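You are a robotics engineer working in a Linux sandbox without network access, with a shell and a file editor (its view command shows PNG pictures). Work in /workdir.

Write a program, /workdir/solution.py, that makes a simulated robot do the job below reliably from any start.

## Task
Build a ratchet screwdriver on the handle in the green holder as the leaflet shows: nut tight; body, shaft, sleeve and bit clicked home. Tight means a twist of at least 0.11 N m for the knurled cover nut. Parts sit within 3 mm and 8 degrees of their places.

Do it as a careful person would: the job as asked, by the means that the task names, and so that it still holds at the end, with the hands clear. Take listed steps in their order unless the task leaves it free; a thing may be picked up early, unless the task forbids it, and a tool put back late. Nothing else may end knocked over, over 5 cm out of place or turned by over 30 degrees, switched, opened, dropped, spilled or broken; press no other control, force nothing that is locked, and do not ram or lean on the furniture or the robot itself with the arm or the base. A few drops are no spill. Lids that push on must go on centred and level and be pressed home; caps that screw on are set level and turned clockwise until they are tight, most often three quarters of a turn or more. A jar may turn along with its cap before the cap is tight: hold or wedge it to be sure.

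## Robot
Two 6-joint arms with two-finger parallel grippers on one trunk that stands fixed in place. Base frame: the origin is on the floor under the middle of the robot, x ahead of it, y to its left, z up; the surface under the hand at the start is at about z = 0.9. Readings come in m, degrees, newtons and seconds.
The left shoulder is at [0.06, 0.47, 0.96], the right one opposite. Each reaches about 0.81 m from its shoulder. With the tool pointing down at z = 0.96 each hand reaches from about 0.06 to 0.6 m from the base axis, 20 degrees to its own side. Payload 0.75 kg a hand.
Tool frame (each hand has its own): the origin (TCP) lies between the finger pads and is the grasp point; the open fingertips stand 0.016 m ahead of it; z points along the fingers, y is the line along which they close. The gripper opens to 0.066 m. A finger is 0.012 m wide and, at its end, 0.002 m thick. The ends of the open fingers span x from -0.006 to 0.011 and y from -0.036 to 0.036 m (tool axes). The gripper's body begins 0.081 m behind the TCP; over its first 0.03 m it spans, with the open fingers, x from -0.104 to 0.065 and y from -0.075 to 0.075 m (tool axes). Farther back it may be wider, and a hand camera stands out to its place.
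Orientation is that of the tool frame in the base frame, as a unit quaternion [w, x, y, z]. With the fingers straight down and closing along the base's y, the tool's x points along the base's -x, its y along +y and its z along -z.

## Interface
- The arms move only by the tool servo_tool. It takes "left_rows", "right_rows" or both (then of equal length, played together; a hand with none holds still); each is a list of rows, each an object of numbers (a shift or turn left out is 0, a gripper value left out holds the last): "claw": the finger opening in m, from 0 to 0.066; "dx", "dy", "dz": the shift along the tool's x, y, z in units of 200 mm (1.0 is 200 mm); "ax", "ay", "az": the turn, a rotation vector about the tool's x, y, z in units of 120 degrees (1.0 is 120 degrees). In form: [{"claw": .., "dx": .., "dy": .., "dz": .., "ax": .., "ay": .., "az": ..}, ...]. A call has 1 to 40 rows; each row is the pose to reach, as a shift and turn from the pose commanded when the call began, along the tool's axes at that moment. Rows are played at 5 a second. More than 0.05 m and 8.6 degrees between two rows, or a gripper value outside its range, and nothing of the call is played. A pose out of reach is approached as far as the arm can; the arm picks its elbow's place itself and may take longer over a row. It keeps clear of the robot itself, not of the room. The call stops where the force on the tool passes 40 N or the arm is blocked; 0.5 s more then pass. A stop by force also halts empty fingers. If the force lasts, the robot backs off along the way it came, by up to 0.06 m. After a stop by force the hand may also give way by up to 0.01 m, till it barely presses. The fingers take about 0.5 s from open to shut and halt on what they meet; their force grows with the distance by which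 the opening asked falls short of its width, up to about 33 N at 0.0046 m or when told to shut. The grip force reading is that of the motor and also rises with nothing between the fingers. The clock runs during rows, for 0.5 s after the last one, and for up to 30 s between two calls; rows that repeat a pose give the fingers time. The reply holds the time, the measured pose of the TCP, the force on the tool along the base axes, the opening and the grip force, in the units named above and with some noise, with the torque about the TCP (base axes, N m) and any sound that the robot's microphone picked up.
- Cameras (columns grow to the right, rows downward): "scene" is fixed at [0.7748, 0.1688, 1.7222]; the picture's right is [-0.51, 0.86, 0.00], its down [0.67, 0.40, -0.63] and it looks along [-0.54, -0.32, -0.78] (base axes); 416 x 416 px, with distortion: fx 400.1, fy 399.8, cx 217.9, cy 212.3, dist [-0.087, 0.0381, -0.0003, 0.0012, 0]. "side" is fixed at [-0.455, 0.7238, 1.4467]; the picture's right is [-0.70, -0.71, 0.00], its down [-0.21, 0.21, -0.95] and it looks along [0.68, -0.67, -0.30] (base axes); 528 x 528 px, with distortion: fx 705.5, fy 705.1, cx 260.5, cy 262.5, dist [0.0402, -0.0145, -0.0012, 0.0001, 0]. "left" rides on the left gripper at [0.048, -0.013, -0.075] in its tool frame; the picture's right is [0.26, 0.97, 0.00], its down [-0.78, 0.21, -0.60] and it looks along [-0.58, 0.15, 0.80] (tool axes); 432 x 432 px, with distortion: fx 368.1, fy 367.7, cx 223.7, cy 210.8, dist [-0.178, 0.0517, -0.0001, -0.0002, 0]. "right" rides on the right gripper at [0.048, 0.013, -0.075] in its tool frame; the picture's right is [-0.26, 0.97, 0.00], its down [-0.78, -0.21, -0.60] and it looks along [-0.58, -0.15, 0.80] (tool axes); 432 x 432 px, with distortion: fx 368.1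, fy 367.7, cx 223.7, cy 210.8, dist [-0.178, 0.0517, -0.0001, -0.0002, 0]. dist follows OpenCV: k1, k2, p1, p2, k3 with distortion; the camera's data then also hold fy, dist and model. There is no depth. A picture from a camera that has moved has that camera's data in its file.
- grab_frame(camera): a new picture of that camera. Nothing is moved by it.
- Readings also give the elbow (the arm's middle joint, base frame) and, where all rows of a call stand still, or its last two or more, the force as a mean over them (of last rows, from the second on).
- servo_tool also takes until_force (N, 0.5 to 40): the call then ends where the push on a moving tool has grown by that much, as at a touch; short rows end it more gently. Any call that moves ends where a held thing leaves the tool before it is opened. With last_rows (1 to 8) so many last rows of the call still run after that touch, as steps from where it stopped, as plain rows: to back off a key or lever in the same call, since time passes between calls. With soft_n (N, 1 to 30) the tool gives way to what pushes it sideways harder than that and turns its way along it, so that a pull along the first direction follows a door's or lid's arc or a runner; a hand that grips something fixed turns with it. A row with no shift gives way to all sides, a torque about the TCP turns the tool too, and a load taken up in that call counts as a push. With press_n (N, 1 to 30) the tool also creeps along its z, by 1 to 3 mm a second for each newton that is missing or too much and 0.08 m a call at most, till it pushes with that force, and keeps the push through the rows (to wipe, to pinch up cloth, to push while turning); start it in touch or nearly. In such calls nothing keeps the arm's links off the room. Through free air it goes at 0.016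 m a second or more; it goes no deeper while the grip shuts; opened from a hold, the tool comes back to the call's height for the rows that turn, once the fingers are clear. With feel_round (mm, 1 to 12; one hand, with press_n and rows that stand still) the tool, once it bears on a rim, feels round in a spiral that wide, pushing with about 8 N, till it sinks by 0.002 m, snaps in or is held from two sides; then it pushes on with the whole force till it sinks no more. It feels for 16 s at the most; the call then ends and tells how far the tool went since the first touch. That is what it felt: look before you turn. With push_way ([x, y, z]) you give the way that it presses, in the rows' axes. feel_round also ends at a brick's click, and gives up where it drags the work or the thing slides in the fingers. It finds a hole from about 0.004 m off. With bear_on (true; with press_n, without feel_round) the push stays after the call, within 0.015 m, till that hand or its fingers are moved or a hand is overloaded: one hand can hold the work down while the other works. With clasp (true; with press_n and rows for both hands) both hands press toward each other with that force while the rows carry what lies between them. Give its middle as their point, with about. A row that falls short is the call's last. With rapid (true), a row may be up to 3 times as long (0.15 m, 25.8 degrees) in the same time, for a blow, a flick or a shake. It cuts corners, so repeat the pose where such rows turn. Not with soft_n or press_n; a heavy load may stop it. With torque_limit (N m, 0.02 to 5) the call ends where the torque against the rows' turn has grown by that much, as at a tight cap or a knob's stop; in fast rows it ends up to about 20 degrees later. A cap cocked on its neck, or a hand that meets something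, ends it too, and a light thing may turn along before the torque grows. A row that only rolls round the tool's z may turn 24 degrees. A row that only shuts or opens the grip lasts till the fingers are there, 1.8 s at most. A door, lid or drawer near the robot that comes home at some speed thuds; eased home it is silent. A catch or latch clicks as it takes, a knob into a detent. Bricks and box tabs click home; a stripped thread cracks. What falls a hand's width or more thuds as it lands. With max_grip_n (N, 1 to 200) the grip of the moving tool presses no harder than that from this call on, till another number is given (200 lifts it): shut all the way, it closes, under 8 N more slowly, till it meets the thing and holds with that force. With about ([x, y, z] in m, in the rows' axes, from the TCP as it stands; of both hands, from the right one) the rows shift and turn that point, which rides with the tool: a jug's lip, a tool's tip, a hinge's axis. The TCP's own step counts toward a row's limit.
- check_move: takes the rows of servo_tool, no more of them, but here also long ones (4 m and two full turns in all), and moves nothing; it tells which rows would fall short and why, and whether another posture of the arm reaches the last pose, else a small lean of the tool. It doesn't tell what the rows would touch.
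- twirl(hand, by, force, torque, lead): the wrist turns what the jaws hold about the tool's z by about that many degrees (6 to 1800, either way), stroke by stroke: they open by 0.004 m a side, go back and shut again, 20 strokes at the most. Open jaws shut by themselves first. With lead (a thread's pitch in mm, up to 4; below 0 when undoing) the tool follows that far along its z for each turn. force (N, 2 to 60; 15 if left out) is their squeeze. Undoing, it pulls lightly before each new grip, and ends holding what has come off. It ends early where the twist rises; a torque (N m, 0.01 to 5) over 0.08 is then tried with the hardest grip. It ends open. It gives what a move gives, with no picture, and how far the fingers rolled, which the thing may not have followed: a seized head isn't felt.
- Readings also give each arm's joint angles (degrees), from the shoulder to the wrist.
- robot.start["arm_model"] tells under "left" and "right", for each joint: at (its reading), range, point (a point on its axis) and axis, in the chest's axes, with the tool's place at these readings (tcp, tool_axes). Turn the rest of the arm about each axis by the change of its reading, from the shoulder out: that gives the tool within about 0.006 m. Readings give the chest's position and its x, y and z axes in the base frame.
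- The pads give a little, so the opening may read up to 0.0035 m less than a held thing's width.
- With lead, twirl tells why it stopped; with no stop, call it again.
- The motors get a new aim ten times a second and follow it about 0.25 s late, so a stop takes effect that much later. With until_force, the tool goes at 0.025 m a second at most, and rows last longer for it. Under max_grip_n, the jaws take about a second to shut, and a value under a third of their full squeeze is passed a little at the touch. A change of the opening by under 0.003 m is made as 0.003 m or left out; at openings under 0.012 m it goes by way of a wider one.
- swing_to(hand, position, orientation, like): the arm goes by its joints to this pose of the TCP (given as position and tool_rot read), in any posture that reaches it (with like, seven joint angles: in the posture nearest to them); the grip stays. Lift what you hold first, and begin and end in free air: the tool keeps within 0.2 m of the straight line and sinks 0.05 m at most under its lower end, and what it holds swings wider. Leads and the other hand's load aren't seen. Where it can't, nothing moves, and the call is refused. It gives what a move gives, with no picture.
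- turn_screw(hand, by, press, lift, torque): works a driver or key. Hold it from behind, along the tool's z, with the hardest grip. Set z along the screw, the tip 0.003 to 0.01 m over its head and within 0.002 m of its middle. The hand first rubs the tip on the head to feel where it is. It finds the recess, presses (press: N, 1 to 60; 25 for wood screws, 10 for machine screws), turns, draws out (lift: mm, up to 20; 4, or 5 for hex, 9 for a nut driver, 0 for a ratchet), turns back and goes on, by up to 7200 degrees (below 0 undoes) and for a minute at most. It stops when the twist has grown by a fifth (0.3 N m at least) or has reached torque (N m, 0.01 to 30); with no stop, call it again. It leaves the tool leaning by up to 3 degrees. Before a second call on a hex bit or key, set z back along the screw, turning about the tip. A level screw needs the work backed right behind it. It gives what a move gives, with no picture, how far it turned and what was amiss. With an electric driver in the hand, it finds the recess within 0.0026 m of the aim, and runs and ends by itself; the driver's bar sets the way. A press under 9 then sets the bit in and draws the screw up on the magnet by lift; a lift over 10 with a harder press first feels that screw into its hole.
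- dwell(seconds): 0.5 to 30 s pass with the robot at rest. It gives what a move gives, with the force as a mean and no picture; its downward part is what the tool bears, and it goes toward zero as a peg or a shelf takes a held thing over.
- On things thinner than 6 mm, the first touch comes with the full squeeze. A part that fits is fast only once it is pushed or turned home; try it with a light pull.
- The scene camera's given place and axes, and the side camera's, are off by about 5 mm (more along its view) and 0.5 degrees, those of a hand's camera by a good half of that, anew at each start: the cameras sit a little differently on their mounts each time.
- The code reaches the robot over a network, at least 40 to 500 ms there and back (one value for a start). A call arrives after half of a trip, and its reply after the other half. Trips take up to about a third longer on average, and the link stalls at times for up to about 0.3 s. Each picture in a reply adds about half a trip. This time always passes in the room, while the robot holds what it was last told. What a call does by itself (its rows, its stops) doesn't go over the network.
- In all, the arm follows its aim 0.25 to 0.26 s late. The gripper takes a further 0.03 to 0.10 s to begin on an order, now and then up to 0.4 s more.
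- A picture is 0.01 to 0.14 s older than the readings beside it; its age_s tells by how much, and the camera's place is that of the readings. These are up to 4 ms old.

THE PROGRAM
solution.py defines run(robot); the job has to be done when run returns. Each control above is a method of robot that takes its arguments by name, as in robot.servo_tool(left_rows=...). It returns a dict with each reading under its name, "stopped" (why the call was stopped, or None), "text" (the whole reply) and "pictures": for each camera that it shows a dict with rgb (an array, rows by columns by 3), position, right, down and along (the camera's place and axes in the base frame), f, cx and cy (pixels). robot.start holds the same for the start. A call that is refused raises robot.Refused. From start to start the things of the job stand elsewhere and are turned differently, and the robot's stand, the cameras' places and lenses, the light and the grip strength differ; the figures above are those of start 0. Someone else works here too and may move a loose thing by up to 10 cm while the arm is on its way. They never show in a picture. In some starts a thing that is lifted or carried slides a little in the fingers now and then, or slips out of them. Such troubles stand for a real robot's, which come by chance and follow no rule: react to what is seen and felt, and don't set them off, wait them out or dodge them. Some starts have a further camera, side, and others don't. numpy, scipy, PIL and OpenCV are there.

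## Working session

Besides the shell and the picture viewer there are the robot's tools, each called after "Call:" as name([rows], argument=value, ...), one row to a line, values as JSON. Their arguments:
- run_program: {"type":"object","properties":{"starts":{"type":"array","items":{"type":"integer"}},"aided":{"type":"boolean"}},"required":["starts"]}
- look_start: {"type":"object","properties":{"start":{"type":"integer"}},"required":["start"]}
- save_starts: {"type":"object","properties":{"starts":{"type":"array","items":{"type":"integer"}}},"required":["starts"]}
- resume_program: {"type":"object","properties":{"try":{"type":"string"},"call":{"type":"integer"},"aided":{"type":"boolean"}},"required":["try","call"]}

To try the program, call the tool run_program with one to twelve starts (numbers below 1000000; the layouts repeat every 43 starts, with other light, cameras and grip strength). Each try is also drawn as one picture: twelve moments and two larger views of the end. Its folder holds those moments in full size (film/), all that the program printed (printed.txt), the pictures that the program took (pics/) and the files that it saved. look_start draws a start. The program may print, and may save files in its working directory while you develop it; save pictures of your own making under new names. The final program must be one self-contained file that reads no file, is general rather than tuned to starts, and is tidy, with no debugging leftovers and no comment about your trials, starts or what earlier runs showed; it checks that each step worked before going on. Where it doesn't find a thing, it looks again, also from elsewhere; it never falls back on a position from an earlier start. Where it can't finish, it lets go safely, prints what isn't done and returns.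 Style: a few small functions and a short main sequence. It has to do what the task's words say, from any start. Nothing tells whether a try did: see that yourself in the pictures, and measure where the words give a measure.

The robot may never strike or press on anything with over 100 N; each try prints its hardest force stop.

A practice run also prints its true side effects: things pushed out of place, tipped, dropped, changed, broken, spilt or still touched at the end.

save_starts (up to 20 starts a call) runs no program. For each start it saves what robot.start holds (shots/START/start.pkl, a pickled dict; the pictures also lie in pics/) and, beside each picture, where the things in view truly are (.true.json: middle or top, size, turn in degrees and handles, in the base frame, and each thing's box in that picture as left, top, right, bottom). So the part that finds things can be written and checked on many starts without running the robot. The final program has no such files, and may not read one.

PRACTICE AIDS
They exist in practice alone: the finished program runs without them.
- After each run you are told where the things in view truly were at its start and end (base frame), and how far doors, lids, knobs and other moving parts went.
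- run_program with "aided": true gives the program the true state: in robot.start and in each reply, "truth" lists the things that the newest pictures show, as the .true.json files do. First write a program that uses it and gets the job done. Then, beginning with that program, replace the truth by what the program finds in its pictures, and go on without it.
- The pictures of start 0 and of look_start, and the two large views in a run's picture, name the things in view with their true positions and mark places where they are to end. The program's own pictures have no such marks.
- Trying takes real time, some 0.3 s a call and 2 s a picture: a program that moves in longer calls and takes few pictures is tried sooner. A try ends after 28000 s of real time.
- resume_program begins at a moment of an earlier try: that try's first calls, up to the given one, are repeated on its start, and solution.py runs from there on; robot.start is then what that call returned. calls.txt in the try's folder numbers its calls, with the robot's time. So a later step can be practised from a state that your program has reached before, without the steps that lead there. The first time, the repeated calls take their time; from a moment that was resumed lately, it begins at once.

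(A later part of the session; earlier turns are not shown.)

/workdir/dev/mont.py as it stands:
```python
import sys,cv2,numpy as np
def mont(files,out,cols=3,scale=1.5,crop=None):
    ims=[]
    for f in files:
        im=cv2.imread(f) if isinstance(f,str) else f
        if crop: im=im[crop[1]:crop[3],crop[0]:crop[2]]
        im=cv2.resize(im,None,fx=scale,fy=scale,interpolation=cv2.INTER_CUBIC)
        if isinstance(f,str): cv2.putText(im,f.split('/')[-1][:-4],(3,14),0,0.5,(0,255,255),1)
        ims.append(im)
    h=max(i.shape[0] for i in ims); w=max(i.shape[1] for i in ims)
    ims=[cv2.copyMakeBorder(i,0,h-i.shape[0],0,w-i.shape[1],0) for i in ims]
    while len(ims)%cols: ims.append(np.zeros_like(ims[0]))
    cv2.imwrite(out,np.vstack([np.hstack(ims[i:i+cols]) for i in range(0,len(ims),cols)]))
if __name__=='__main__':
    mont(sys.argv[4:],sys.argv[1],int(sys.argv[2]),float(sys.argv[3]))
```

```bash
cd /workdir/src; cat g_look.py; sed -n 60,72p b_vis.py
```

```text
# ---------------------------------------------------------------- looking

ROUGH, COCKED = np.array([12, 12, 0, 0, 0, 1.5]), np.array([1, 1, 1, 4, 4, 1.5])
STILL, HELD = np.array([1, 1, 0.1, 0, 0, 0.4]), np.array([0.8, 0.15, 0.8, 0.5, 2, 2])
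STANDING, SEATED = np.array([1, 1, 0.2, 0.7, 0.7, 2]), np.array([0.3, 0.3, 2, 0.7, 0.7, 1.5])


def travel(bench, hand, goal, opening=None):
    for other in bench.hands:
        if other is not hand and not other.resting():
            park(bench, other)
    fly(bench, hand, goal, opening)


def fly(bench, hand, goal, opening):
    load = bench.load(hand)
    hand.recall(goal)
    poses = route(hand, goal, max(hand.width(), opening or 0), Obstacles(bench.known(but=load)), load)
    hand.move(*poses, opening=opening)


def park(bench, hand):
    fly(bench, hand, hand.rest, None)
    hand.swing(hand.rest)


def pivot(thing):
    """The frame, in its parent's, in which a thing may be off: held things turn about the fingertips."""
    if not isinstance(thing.parent, Hand) or abs(thing.local[1, 2]) > 0.7:
        return frame(thing.local[:3, 3])
    return TIP @ spin(y=azimuth(thing.local[[2, 0], 2]))


def look(bench, hand, anchor, loose={}, picture=None):
    """Corrects the hand's pose by the anchor, and those of the loose things {thing: spread}, from a picture.

    Returns how well the edges of each thing in view are matched; a few edge points say little either way."""
    picture, tool, things = picture or hand.snap(), hand.pose(), bench.known()
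    loose = {**{thing: STILL for thing in things if thing.parent is None and thing is not anchor.root()},
             **{bench.handle: np.array([0.2, 0.2, 0.02, 0.4, 0.4, 0.7])}, **loose}
    pivots, masks = [pivot(thing) for thing in loose], hand.fingers(inv(hand.mount), hand.width())

    def locals_(x):
        return {thing: about @ nudged(np.eye(4), amounts) @ inv(about) @ thing.local
                for thing, about, amounts in zip(loose, pivots, x[6:].reshape(-1, 6))}

    def scene(x):
        moved, poses = locals_(x), {None: np.eye(4), hand: nudged(tool, x[:6])}
        view = inv(poses[hand] @ hand.mount)

        def placed(thing):
            if thing not in poses:
                poses[thing] = placed(thing.parent) @ moved.get(thing, thing.local)
            return poses[thing]
        return [(thing.shape, view @ placed(thing)) for thing in things] + masks

    best = -1, None, None
    for scale in (1, 3):
        spread = np.concatenate([hand.doubt(scale), *(scale * spread for spread in loose.values())])
        score, x, owners, match = fit(picture, scene, spread * np.tile(UNITS, 1 + len(loose)))
        if np.linalg.norm(x[:3]) / MM > 3 * hand.doubt(3)[0] + 2:
            score, match = 0, 0 * match
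        matches = {thing: np.r_[match[owners == k], [0.4] * 6].mean() for k, thing in enumerate(things) if (owners == k).sum() > 7}
        if score > best[0] + 0.02:
            best = score, x, matches
        if score > 0.5 and all(matches.get(thing, 1) > 0.45 for thing in (anchor, *loose) if thing.parent):
            break
    score, x, matches = best
    if score > 0.3:
        for thing, local in locals_(x).items():
            thing.local = local
        if any(match > 0.45 for thing, match in matches.items() if thing.parent is not hand):
            hand.correct(nudged(tool, x[:6]))
    return matches


def look_among(bench, hand, anchor, part, spread, candidates, picture, lead=0.03):
    """Looks at the part in whichever of the candidate poses suits the picture best; the first is given a lead."""
    results = []
    for part.local in candidates:
        results.append((look(bench, hand, anchor, {part: spread}, picture).get(part, 0) + lead * (not results), part.local))
    part.local = max(results, key=lambda result: result[0])[1]
    return look(bench, hand, anchor, {part: spread}, picture)


def turnings(part):
    """The part's pose, and the same turned about its axis where that tells."""
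    half = part.kind.symmetry // 2
    angles = sorted(range(-half, half, 10), key=abs) if half in (30, 90) and upright(part.pose()) else [0]
    return [part.local @ spin(z=angle) for angle in angles]


def watch(bench, hand, anchor, part, spread, sure=0.47, closely=False):
    """Looks at what is under the held part and at the part, which may have slid, swung or rolled in the fingers."""
    picture, local, about = hand.snap(), part.local, pivot(part)
    matches = look(bench, hand, anchor, {part: spread}, picture)
    if not part.shown(matches, sure, unseen=False):
        slides = [about @ spin(y=swing) @ shift(z=-slide) @ inv(about) @ local for slide in range(-4, 13, 4) for swing in (-12, 0, 12)]
        matches = look_among(bench, hand, anchor, part, HELD, [part.local, *slides], picture, 0.08 if part in matches else 0.58)
    if closely and part in matches:
        look_among(bench, hand, anchor, part, spread, turnings(part), picture)
        matches = look_among(bench, hand, anchor, part, spread, [part.local @ shift(z=z) for z in (0, -2.5, 2.5)], picture)
    return matches


def sight(picture, camera, doubt, shapes, attitudes, spots, blur, masks=()):
    """The best score and pose of a group of [(shape, pose)] in a picture from a camera that is off by about doubt."""
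    def trial(pose):
        def scene(x):
            view = inv(nudged(camera, x[:6]))
            return [(shape, view @ where) for shape, where in [(s, nudged(pose, x[6:]) @ p) for s, p in shapes] + list(masks)]

        score, x, _, _ = fit(picture, scene, np.r_[doubt, blur, blur, 0, 0, 0, 4] * np.tile(UNITS, 2))
        return score, nudged(pose, x[6:])

    poses = search(picture, inv(camera), shapes, attitudes, spots, blur)
    return max(map(trial, poses[:6]), key=lambda result: result[0], default=(0, None))


def overlook(bench, hand, spot):
    """A picture of the table toward a spot, from high above its near edge."""
    y = np.clip(spot[1], *sorted([hand.rest[1, 3], -hand.rest[1, 3] / 20]))
    place = within_reach(hand, frame([0.3, y, 1.15]) @ pointing(0, 0), 45)[:3, 3]
    travel(bench, hand, frame(place) @ pointing(azimuth(spot[:2] - place[:2] + [0.12, 0]), 0), 66)
    picture = hand.snap()
    picture.cover(hand.fingers(inv(hand.mount), hand.width()))
    return picture


def sightings(bench, scene, shapes, attitudes, spots):
    """Where a large thing seems to be: in the scene picture, and then from the hands along the table."""
    yield sight(scene, scene.pose, np.repeat([5, 0.5], 3), shapes, attitudes, spots, 3)
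    for y in (-0.05, -0.25, 0.1, 0.25):
        hand = bench.hands[y > 0]
        picture = overlook(bench, hand, np.array([0.45, y]))
        yield sight(picture, hand.pose() @ hand.mount, hand.doubt(), shapes, attitudes, spots, 7, hand.fingers(hand.pose(), 66))


def locate(bench, scene, thing, yaws, spots, hands):
    """Finds a large thing with what it carries, and makes sure of it with these hands' cameras."""
    group = [other for other in bench.things if other.root() is thing]
    shapes = [(other.shape, inv(thing.pose()) @ other.pose()) for other in group if not other.kind or other.kind.width > 13]
    for score, pose in sightings(bench, scene, shapes, [spin(z=yaw) for yaw in yaws], spots):
        thing.local, found = pose if score > 0.4 else thing.local, score > 0.4
        for hand in hands if found else ():
            picture = overlook(bench, hand, pose[:2, 3])
            for other in group:
                other.known = True
            loose, least = ({thing: ROUGH}, 0.53) if hand is hands[0] else ({}, 0.35)
            found = found and look(bench, hand, thing, loose, picture).get(thing, 0) > least
        for other in group:
            other.known = found
        if found:
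            return True


def survey(bench):
    """Finds those of the large things whose places aren't known."""
    for hand in bench.hands:
        park(bench, hand)
    scene = Picture(bench.robot.grab_frame(camera='scene')['pictures']['scene'])
    if not bench.holder.known:
        require(locate(bench, scene, bench.holder, range(-60, 61, 20), grid((0.25, 0.7), (-0.45, 0.2), 6), [bench.right]),
                'the holder is not to be seen')
    yaw = azimuth(bench.holder.pose()[:, 0])
    if not bench.leaflet.known:
        if locate(bench, scene, bench.leaflet, yaw + np.arange(-15, 16, 3), bench.area((0.12, 0.3), (-0.2, 0.1), 8), []):
            look(bench, bench.right, bench.holder, {bench.leaflet: ROUGH})
            bench.leaflet.shape = bench.leaflet.shape.mask()
    spots = bench.area((-0.12, 0.2), (0.05, 0.52), 6) + [0, 0, 25 * MM]
    require(locate(bench, scene, bench.board, yaw + np.arange(-48, 49, 4), spots, bench.hands), 'the parts board is not to be seen')


def attitudes(part):
    """The ways in which the part may rest on the origin."""
    standing = list(turned(np.eye(4), 15)[:part.kind.symmetry % 360 // 15 or 1])
    if part.name in ('body', 'gear', 'nut', 'sleeve'):
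        standing += [pose @ spin(x=180) @ shift(z=-part.kind.height) for pose in standing]
    return standing + list(turned(np.eye(4), 10) @ lying(part))


def glance(bench, part, hand, spots):
    """Looks for the part on those of the spots that the hand sees well. Returns a score, a pose and which spots these are."""
    picture, size = hand.snap(), max(part.kind.height, part.kind.width)
    look(bench, hand, bench.board, picture=picture)
    tool, camera, best = hand.pose(), hand.pose() @ hand.mount, (0, None)
    seen = Obstacles(bench.known()).seen(hand, tool, spots + np.random.normal([0, 0, 3], [5, 5, 0], spots.shape) * MM)
    seen &= np.linalg.norm(spots - camera[:3, 3], axis=1) < 0.43
    for ground, chosen in ((bench.board, bench.on_board(spots) > 0), (None, bench.on_board(spots) < 0)):
        masks = [(thing.shape.mask(), thing.pose()) for thing in bench.known(but=ground)] + hand.fingers(tool, 66)
        picture.cover([(shape, inv(camera) @ pose) for shape, pose in masks])
        for speck in specks(picture, inv(camera), spots[chosen & seen & (bench.off_holes(spots) > 6)], size):
            near = spots[chosen & (np.linalg.norm(spots - speck, axis=1) < (0.6 * size + 3) * MM)]
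            score, pose = sight(picture, camera, np.repeat([1, 0.2], 3), [(part.shape, np.eye(4))], attitudes(part), near, 2, masks)
            if score > 0.3:
                score += 0.5 * distinctness(picture, apply(inv(camera) @ pose, part.shape.skin))
                best = max(best, (score, pose), key=lambda result: result[0])
    return *best, seen


def approach(bench, points, distance, leans):
    """Takes a camera to where it sees the points. Returns its hand, if any."""
    hand, tool = vantage(bench, points, distance, leans)
    if hand:
        travel(bench, hand, tool, 66)
    return hand


def close_up(bench, part, pose):
    """Takes a camera close to the part in this pose, but not right over one that stands."""
    return approach(bench, apply(pose, part.shape.skin), 0.15, range(-15 if abs(pose[2, 2]) > 0.7 else -45, 56, 10))


def proud(part):
    """By how many mm the part stands above its seat."""
    return part.local[2, 3] / MM - part.kind.seat[2]


def perches(bench, hand, part, picture):
    """The poses in which the part may sit on its host: at any height, or, if it is squat and looks so, cocked in the mouth."""
    kind, seat = part.kind, shift(*part.kind.seat) @ spin(z=azimuth(part.local[:, 0]))
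    poses = [part.local, *(shift(z=height) @ seat for height in np.arange(kind.mouth - 1, -2, -3))]
    cocked = [seat @ spin(z=angle) @ shift(z=kind.mouth - 3) @ spin(y=20) @ spin(z=-angle) for angle in range(0, 360, 45)]
    if kind.width > kind.height and look_among(bench, hand, part, part, COCKED, cocked, picture).get(part, 0) > 0.5:
        poses.append(part.local)
    return poses


def verify(bench, hand, part):
    """Whether the hand's camera shows the part about where it should be; this also finds out how it sits."""
    part.known, picture, spread = True, hand.snap(), SEATED if part.parent is bench.host(part) else STANDING
    if spread is SEATED:
        look_among(bench, hand, part, part, spread, perches(bench, hand, part, picture), picture)
    else:
        lean = 4 if part.name == 'shaft' and upright(part.pose()) else 0.7
        play = 0.5 if part.parent is bench.board and part.local[2, 3] < -2 * MM else 3
        look(bench, hand, part.root(), {part: np.array([play, play, 0.1, lean, lean, 5])}, picture)
    matches = look_among(bench, hand, part.root(), part, spread / 2, turnings(part), picture)
    part.known = part.shown(matches, 0.47, unseen=False)
    if part.parent is bench.board and not part.known:
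        bench.board.known = bench.board.shown(matches, 0.35)
    return part.known


def still_there(bench, part):
    """Whether the part is where it was last, unless the fingers have missed it there, or else in its rack."""
    last, missed, part.missed = (part.parent, part.local), part.missed, False
    for part.parent, part.local in [last] * (not missed) + [(bench.board, shift(*rack)) for rack in [part.kind.rack] if rack]:
        if (hand := close_up(bench, part, part.pose())) and verify(bench, hand, part):
            return True
    part.parent, part.local = last
    return False


def convincing(part):
    """The score at which a find counts; small parts are more easily mistaken."""
    return (0.75 if part.kind.height * part.kind.width < 300 else 0.55) - min(part.leeway, 0.1)


def confirm(bench, part, pose, spots):
    """Whether the part, which seems to lie loose in this pose on these spots, shows there from close by."""
    if hand := close_up(bench, part, pose):
        score, pose, _ = glance(bench, part, hand, spots)
        if score > convincing(part):
            part.put(bench.footing(pose), pose)
            return verify(bench, hand, part)


def comb(bench, part, last):
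    """Whether the part is found on the table or the board, by a search that spreads from this point."""
    spots = bench.ground(bench.area((-0.128, 0.21), (-0.34, 0.52), 2))
    spots = spots[Obstacles(bench.known()).gaps(spots + [0, 0, 3 * MM]).min(0) > 2 * MM]
    chances = 1 / (1 + (np.linalg.norm((spots - last)[:, :2], axis=1) / 0.12) ** 3)
    for _ in range(25):
        likeliest = spots[np.random.choice(len(spots), 300, p=chances / chances.sum())]
        near = np.linalg.norm(likeliest[:, None] - likeliest, axis=2) < 0.09
        points = likeliest[near[near.sum(1).argmax()]]
        chances[np.linalg.norm(spots - points.mean(0), axis=1) < 0.09] *= 0.7
        if hand := approach(bench, points + [0, 0, 3 * MM], 0.27, (-35, -20, -5, 10)):
            score, pose, seen = glance(bench, part, hand, spots)
            chances[seen] *= 0.05
            if score > convincing(part) - 0.15:
                there = np.linalg.norm((spots - apply(pose, part.shape.skin).mean(0))[:, :2], axis=1) < 0.025
                if confirm(bench, part, pose, spots[there]):
                    return True
                spots, chances = spots[~there], chances[~there]


def find(bench, part):
    """Looks for a part, beginning where it was last."""
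    lost = part.local[:3, 3].any()
    bench.left.thudded = bench.right.thudded = False
    if lost and still_there(bench, part):
        part.leeway += 0.05
    elif not bench.board.known:
        raise Mishap('the parts board has been moved')
    elif not comb(bench, part, (part.pose() if lost else (bench.board.pose() + bench.holder.pose()) / 2)[:3, 3]):
        part.leeway += 0.05
        raise Mishap(f'the {part.name} is not to be seen')
        return self.block(low, high)

    def edges(self, eye, step):
        """Points along the edges and the outline as seen from eye, and the edges' directions."""
        points, ways, lines = [np.zeros((0, 3))], [np.zeros((0, 3))], list(self.lines)
        for radius, low, high, taper in self.walls:
            radii = radius - taper * (np.array([low, high, eye[2]]) - low)
            if abs(radii[2]) < np.hypot(*eye[:2]):
                for a in np.arctan2(eye[1], eye[0]) + np.arccos(radii[2] / np.hypot(*eye[:2])) * np.array([1, -1]):
                    lines.append(np.c_[radii[:2] * np.cos(a), radii[:2] * np.sin(a), [low, high]])
        for a, b in lines:
            count = int(np.clip(np.linalg.norm(b - a) / step, 1, 60))
            points.append(a + np.outer((np.arange(count) + 0.5) / count, b - a))
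```

```bash
cd /workdir; ls runs/047_start55 | grep -E "^(29[5-9]|30[0-9])"; python dev/mont.py v/a.png 3 1 runs/047_start55/297sight.jpg runs/047_start55/302sight.jpg runs/047_start55/306bush.jpg
```

```text
295sight.jpg
296board.jpg
297sight.jpg
298sight.jpg
299sight.jpg
300sight.jpg
301board.jpg
302sight.jpg
303sight.jpg
304sight.jpg
305sight.jpg
306bush.jpg
307bush.jpg
308bush.jpg
309bush.jpg
```

View /workdir/v/a.png

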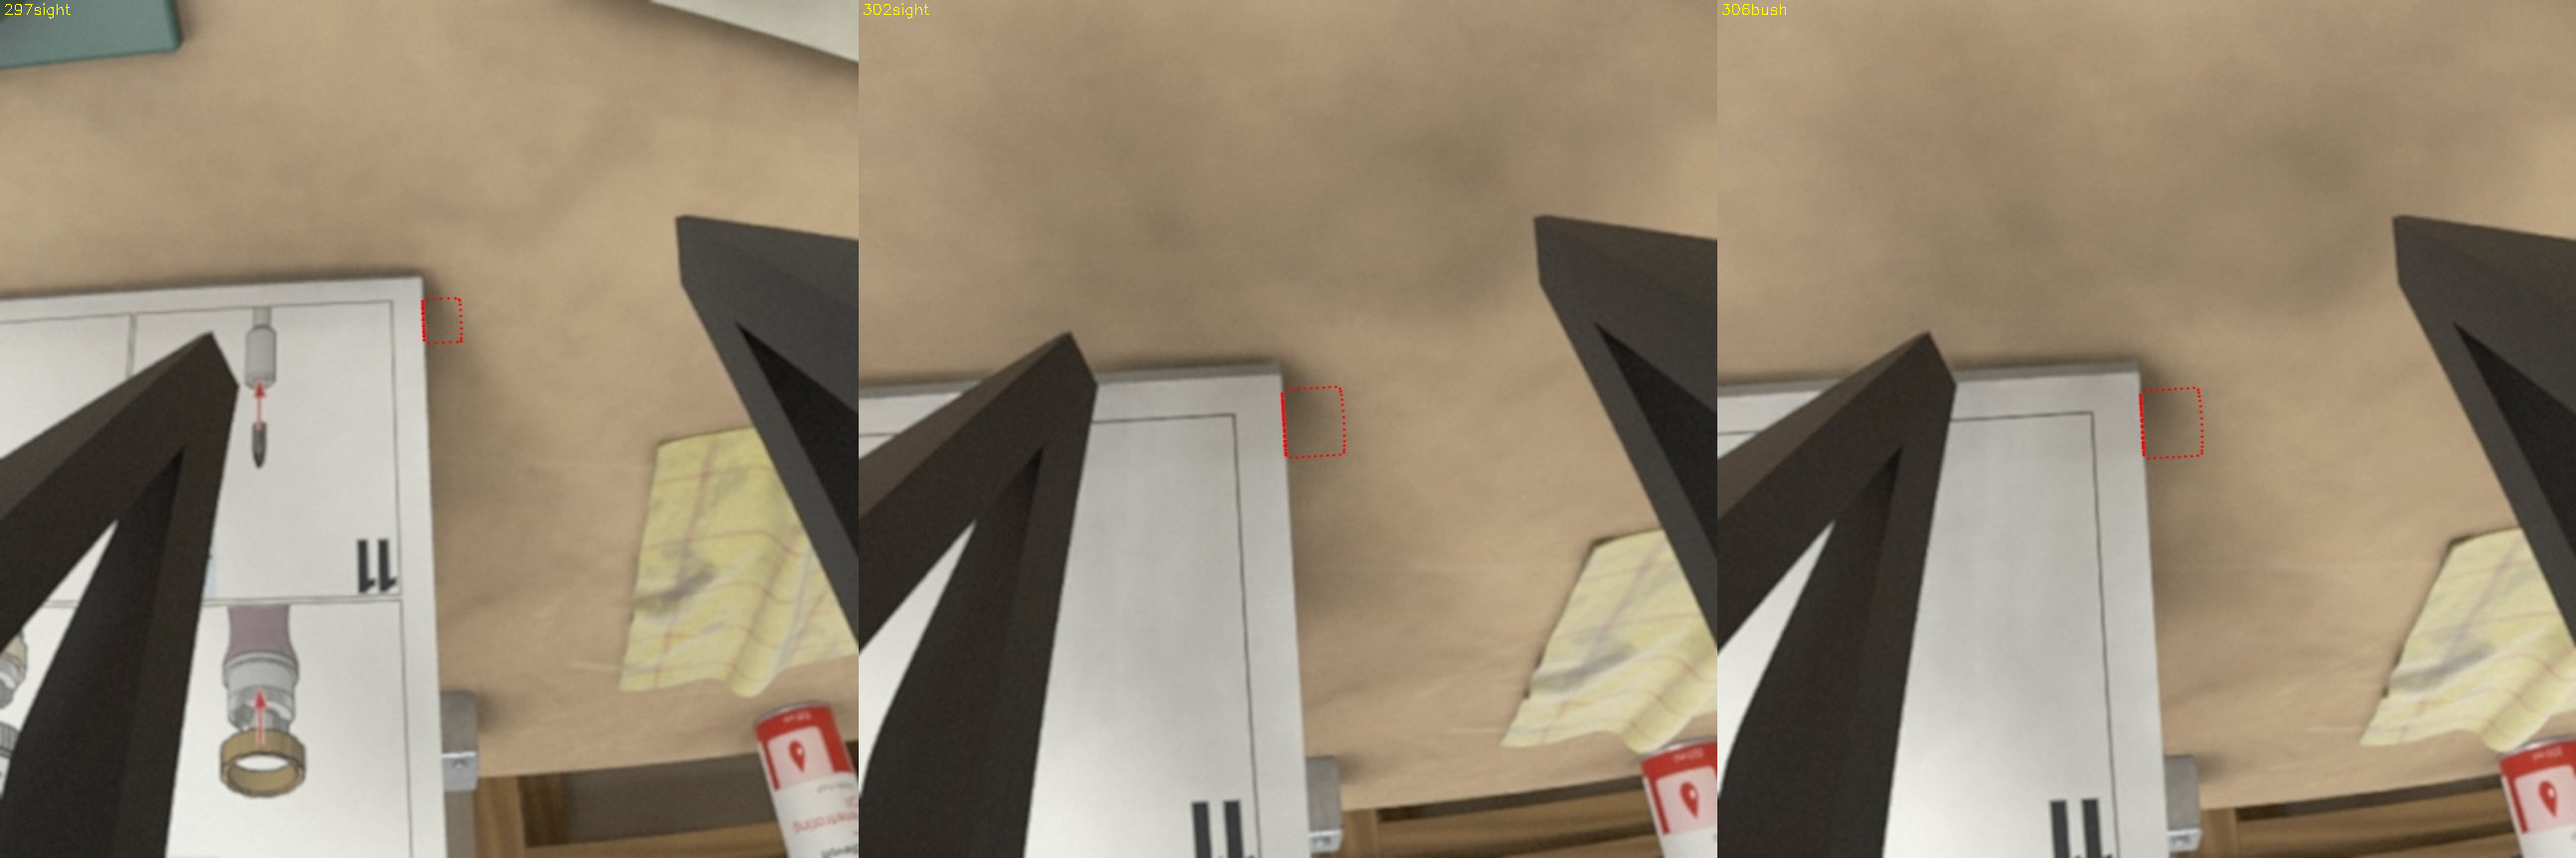

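```bash
cd /workdir/src; sed -n 72,291p b_vis.py
```

```text
            points.append(a + np.outer((np.arange(count) + 0.5) / count, b - a))
            ways.append(np.tile((b - a) / np.linalg.norm(b - a), (count, 1)))
        for radius, middle in self.rings:
            circle = polygon(1, 0, int(np.clip(2 * np.pi * radius / step, 10, 72)))
            points.append(circle * radius + middle)
            ways.append(circle[:, [1, 0, 2]] * [-1, 1, 0])
        return np.vstack(points), np.vstack(ways)

    def hides(self, eye, points, margin):
        hidden = np.zeros(len(points), bool)
        for planes in self.blocks:
            a, b = planes[:, :3] @ eye + planes[:, 3] - margin, points @ planes[:, :3].T + planes[:, 3] - margin
            cut = a / np.where(a == b, 1, a - b)
            enter, leave = np.where((a > 0) & (b <= 0), cut, 0).max(1), np.where((a <= 0) & (b > 0), cut, 1).min(1)
            hidden |= ~((a > 0) & (b > 0)).any(1) & (enter < leave)
        for sides, z in self.holes:
            mouth = points + (eye - points) * ((z - points[:, 2]) / (eye[2] - points[:, 2]))[:, None]
            inside = [(p[:, :2] @ sides[:, :2].T + sides[:, 2]).max(1) < 0.1 * MM for p in (points, mouth)]
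            hidden &= ~((points[:, 2] < z) & inside[0] & inside[1] & (eye[2] > z))
        return hidden

    def distance(self, points):
        """Roughly how far outside the shape each point lies."""
        return np.min([(points @ planes[:, :3].T + planes[:, 3]).max(1) for planes in self.blocks], axis=0)


class Picture:
    def __init__(self, data):
        self.rgb, self.size = data['rgb'], len(data['rgb'])
        self.lens = np.array([[data['f'], 0, data['cx']], [0, data['fy'], data['cy']], [0, 0, 1]])
        self.distortion = np.asarray(data['dist'], float)
        axes = np.array([data['right'], data['down'], data['along']]).T
        self.pose = frame(data['position'], Rotation.from_matrix(axes).as_matrix())
        self.smooth = cv2.GaussianBlur(self.rgb.astype(np.float32) + 25, (0, 0), 0.7)
        self.free, self.maps = np.ones((self.size, self.size), bool), {}

    def pixels(self, points):
        x, y = (points[..., k] / np.maximum(points[..., 2], 1e-3) for k in (0, 1))
        k1, k2, p1, p2, _ = self.distortion
        r2 = np.minimum(x * x + y * y, 2)
        gain = 1 + r2 * (k1 + r2 * k2)
        gain += 2 * (p1 * y + p2 * x)
        return np.stack([x * gain + p2 * r2, y * gain + p1 * r2], -1) * self.lens.diagonal()[:2] + self.lens[:2, 2]

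    def rays(self, pixels):
        flat = cv2.undistortPointsIter(np.asarray(pixels, float).reshape(-1, 1, 2), self.lens, self.distortion,
                                       None, None, (3, 20, 1e-6))[:, 0]
        return np.c_[flat, np.ones(len(flat))]

    def colours(self, pixels):
        pixels = pixels.astype(np.float32)
        return cv2.remap(self.smooth, pixels[..., 0], pixels[..., 1], cv2.INTER_LINEAR, borderMode=cv2.BORDER_REPLICATE)

    def outline(self, shapes, spacing=4):
        """The edge points in view of [(shape, pose in the camera)]: owners, places, pixels and normals."""
        found = []
        for k, (shape, pose) in enumerate(shapes):
            eye = inv(pose)[:3, 3]
            points, ways = shape.edges(eye, spacing * np.linalg.norm(eye) / self.lens[0, 0])
            placed = apply(pose, points)
            pixels = self.pixels(placed)
            along = self.pixels(apply(pose, points + ways * 1e-4)) - pixels
            length = np.linalg.norm(along, axis=1) + 1e-9
            ok = (pixels > 3).all(1) & (pixels < self.size - 4).all(1) & (length * placed[:, 2] > 2.5e-5 * self.lens[0, 0])
            ok &= placed[:, 2] > 0.02
            for other, where in shapes:
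                if ok.any():
                    margin = -0.2 * MM if other.lines or other.rings else 0.8 * MM
                    ok[ok] = ~other.hides(inv(where)[:3, 3], apply(inv(where), placed[ok]), margin)
            found.append((np.full(ok.sum(), k), placed[ok], pixels[ok], (along[:, ::-1] * [1, -1] / length[:, None])[ok]))
        return [np.concatenate(column) for column in zip(*found)]

    def cover(self, shapes):
        """Leaves what [(shape, pose in the camera)] fill out of the ratings."""
        cells = np.mgrid[1:self.size:3, 1:self.size:3].T
        far, taken = self.rays(cells) * 3, False
        for shape, pose in shapes:
            taken |= shape.hides(inv(pose)[:3, 3], apply(inv(pose), far), 1.2 * MM)
        taken = cv2.resize(np.float32(taken).reshape(cells.shape[:2]), self.free.shape)
        self.free, self.maps = self.free & (taken == 0), {}

    def shows(self, pixels):
        """Which of the pixels lie in the picture and aren't covered."""
        cells = np.clip(pixels + 1.5, 0, self.size + 1).astype(int)
        return np.pad(self.free, 1)[cells[..., 1], cells[..., 0]]

    def stands_out(self, inner, outer):
        """For rows of inner and outer pixels: up to 1, how far the inner alone differ from the outer ones' usual colour."""
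        hidden = [np.repeat(~self.shows(pixels)[..., None], 3, -1) for pixels in (inner, outer)]
        colours = [np.ma.array(np.log(self.colours(pixels)), mask=mask) for pixels, mask in zip((inner, outer), hidden)]
        ground, shares = np.ma.median(colours[1], axis=1, keepdims=True), []
        for ratio in (colour - ground for colour in colours):
            difference = np.sqrt(0.08 * ratio.mean(2) ** 2 + 3 * ratio.var(2))
            shares.append((difference ** 2 / (difference ** 2 + 0.06 ** 2)).mean(1).filled(0))
        return (shares[0] - shares[1]) * (hidden[1].mean((1, 2)) < 0.6)

    def rate(self, pixels, normals, blur):
        """How well each set of pixels lies on edges with these normals, give or take blur pixels."""
        if blur not in self.maps:
            light = cv2.GaussianBlur(np.log(self.smooth), (0, 0), 0.3 + blur / 6)
            gx, gy, maps = cv2.Sobel(light, -1, 1, 0) / 8, cv2.Sobel(light, -1, 0, 1) / 8, []
            for c, s, _ in polygon(1, 0, 16)[:8]:
                edge = np.maximum(np.linalg.norm(gx * c + gy * s, axis=2) - np.linalg.norm(gx * s - gy * c, axis=2), 0)
                edge = cv2.dilate(np.float32(edge / (edge + 0.04) * self.free), np.ones((blur // 2 * 2 + 1,) * 2))
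                edge = cv2.GaussianBlur(edge, (0, 0), blur * 0.6) - 0.7 * cv2.GaussianBlur(edge, (0, 0), 4 + 2 * blur)
                maps.append(np.pad(edge * self.free, 1))
            self.maps[blur] = np.array(maps)
        ways = np.round(np.arctan2(normals[:, 1], normals[:, 0]) * 8 / np.pi).astype(int) % 8
        cells = np.clip(pixels + 1.5, 0, self.size + 1).astype(int)
        return self.maps[blur][ways, cells[..., 1], cells[..., 0]].sum(-1) / (len(ways) + 10)

    def steps(self, pixels, normals, reach):
        """The offsets along the normals of the four strongest colour steps near each pixel, and their trust."""
        offsets = np.arange(-reach - 1.5, reach + 1.6, 0.5)
        line = pixels[:, None] + normals[:, None] * offsets[None, :, None]
        profile = sum(self.colours(line + normals[:, None, ::-1] * [k, -k]) for k in (-1.2, 0, 1.2)) / 3
        rise, level = profile[:, 2:] - profile[:, :-2], profile[:, 1:-1]
        light = rise.sum(2) / level.sum(2)
        power = np.sqrt(light ** 2 + 2 * ((rise / level - light[..., None]) ** 2).sum(2))
        slope = power * level.mean(2)
        a, b, c = slope[:, :-2], slope[:, 1:-1], slope[:, 2:]
        peaks = np.where((b > a) & (b >= c), power[:, 1:-1], 0)
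        places = offsets[2:-2] + np.clip(0.25 * (a - c) / np.minimum(a - 2 * b + c, -1e-9), -1, 1)
        best = np.argsort(-peaks, 1)[:, :4]
        places, peaks = np.take_along_axis(places, best, 1), np.take_along_axis(peaks, best, 1)
        return places, peaks ** 2 / (peaks ** 2 + 0.03 ** 2) * np.sqrt(peaks / (peaks[:, :1] + 1e-9))


def linearised(picture, scene, z):
    """The outline of scene(z): owners, pixels, normals, and how the pixels move with z."""
    shapes = scene(z)
    owners, placed, pixels, normals = picture.outline(shapes)
    slopes = []
    for unit in np.eye(len(z)):
        moves = np.array([pose @ inv(old) for (_, pose), (_, old) in zip(scene(z + 1e-3 * unit), shapes)])[owners]
        slopes.append((picture.pixels(np.einsum('nij,nj->ni', moves[:, :3, :3], placed) + moves[:, :3, 3]) - pixels) / 1e-3)
    return owners, pixels, normals, np.array(slopes)


def guesses(picture, scene, count):
    """Likely values of z, by rating random ones on ever sharper edges and breeding from the best."""
    _, pixels, normals, slopes = linearised(picture, scene, np.zeros(count))
    if len(pixels) < 8:
        return []
    few, random = slice(0, None, len(pixels) // 200 + 1), np.random.default_rng(0)
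    pixels, normals, slopes = pixels[few], normals[few], slopes[:, few]
    scatter = np.median(np.linalg.norm(slopes, axis=(0, 2))) + 0.1
    best, noise = np.zeros((1, count)), 1.2
    for blur in [blur for blur in (12, 7, 4, 2) if blur <= max(scatter, 2)]:
        for _ in range(2):
            z = best[random.integers(len(best), size=1500)] + random.normal(0, noise, (1500, count))
            rates = picture.rate(pixels + np.tensordot(z, slopes, 1), normals, blur) - 0.002 * (z ** 2).sum(1)
            best, noise = z[np.argsort(-rates)[:30]], min(noise * 0.7, 1.2 * blur / scatter)
    return [best[0]]


def refined(picture, scene, z):
    """Lays the outline of scene(z) on the nearest edges. Returns a score, z, the points' owners and their match."""
    for reach in (7, 4, 2.5):
        owners, pixels, normals, slopes = linearised(picture, scene, z)
        if len(owners) < 8:
            return 0, z, owners, np.zeros(len(owners))
        places, trust = picture.steps(pixels, normals, reach)
        slopes, step = (slopes * normals).sum(2).T, np.zeros(len(z))
        for width in np.geomspace(reach * 0.6, max(0.6, reach * 0.2), 10):
            misses = places - (slopes @ step)[:, None]
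            match = trust * np.exp(-0.5 * (misses / width) ** 2)
            weights = match / (match.sum(1, keepdims=True) + 0.2) / max(1.0, width * 1.5) ** 2
            normal = slopes.T @ (slopes * weights.sum(1)[:, None]) + np.eye(len(z))
            step += np.linalg.solve(normal, slopes.T @ (weights * misses).sum(1) - z - step)
        z = z + step
    return (match.max(1).sum() - z @ z / 2) / (len(match) + 5), z, owners, match.max(1)


def fit(picture, scene, spread):
    """Adjusts x, expected near 0 within spread, till the [(shape, pose)] of scene(x) lie on the picture's edges.

    Returns a score, x, and for each edge point its shape's index and how well it is matched."""
    def scaled(z):
        return scene(z * spread)

    starts = [np.zeros(len(spread))] + guesses(picture, scaled, len(spread))
    score, z, owners, match = max((refined(picture, scaled, z) for z in starts), key=lambda result: result[0])
    return score, z * spread, owners, match


def search(picture, view, shapes, attitudes, spots, blur):
    """The poses, best first, in which a group of [(shape, pose)] suits the picture: these attitudes on these spots."""
    spots, found = spots[picture.shows(picture.pixels(apply(view, spots)))], []
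    tiles = np.round(spots / (0.25 * (inv(view)[2, 3] - TABLE))) @ [1, 100, 0]
    for tile in (spots[tiles == number] for number in np.unique(tiles)):
        for attitude in attitudes:
            base = view @ frame(tile.mean(0)) @ attitude
            _, placed, _, normals = picture.outline([(shape, base @ pose) for shape, pose in shapes], 2 * blur)
            rates = picture.rate(picture.pixels(placed + (tile - tile.mean(0))[:, None] @ view[:3, :3].T), normals, blur)
            found.append((rates.max(), frame(tile[rates.argmax()]) @ attitude))
    return [pose for _, pose in sorted(found, key=lambda entry: -entry[0])]


def specks(picture, view, spots, size):
    """The few spots on which something of about this size seems to lie."""
    spots = spots[::len(spots) // 30000 + 1]
    inner, outer = (picture.pixels(apply(view, spots[:, None] + polygon(radius, height, count) * MM))
                    for radius, height, count in ((1.5, 2.5, 5), (0.6 * size + 4, 0, 16)))
    rates, found = picture.stands_out(inner, outer) if len(spots) else np.zeros(0), []
    while len(found) < 4 and rates.max(initial=0) > 0.15:
        found.append(spots[rates.argmax()])
        rates[np.linalg.norm(spots - found[-1], axis=1) < 0.7 * size * MM] = 0
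    return found


def distinctness(picture, points):
    """How well the figure of these points, given in the camera, stands out from what is round it."""
    pixels = picture.pixels(points)
    hull = ConvexHull(pixels)
    corners = pixels[hull.vertices]
    rim = np.linspace(corners, np.roll(corners, 1, 0), 8).reshape(-1, 2)
    outward = hull.equations[(rim @ hull.equations[:, :2].T + hull.equations[:, 2]).argmax(1), :2]
    inner = 0.8 * pixels + 0.2 * pixels.mean(0)
    return picture.stands_out(inner[None], (rim + outward * (3 + 0.6 / points[:, 2].mean()))[None])[0]
```

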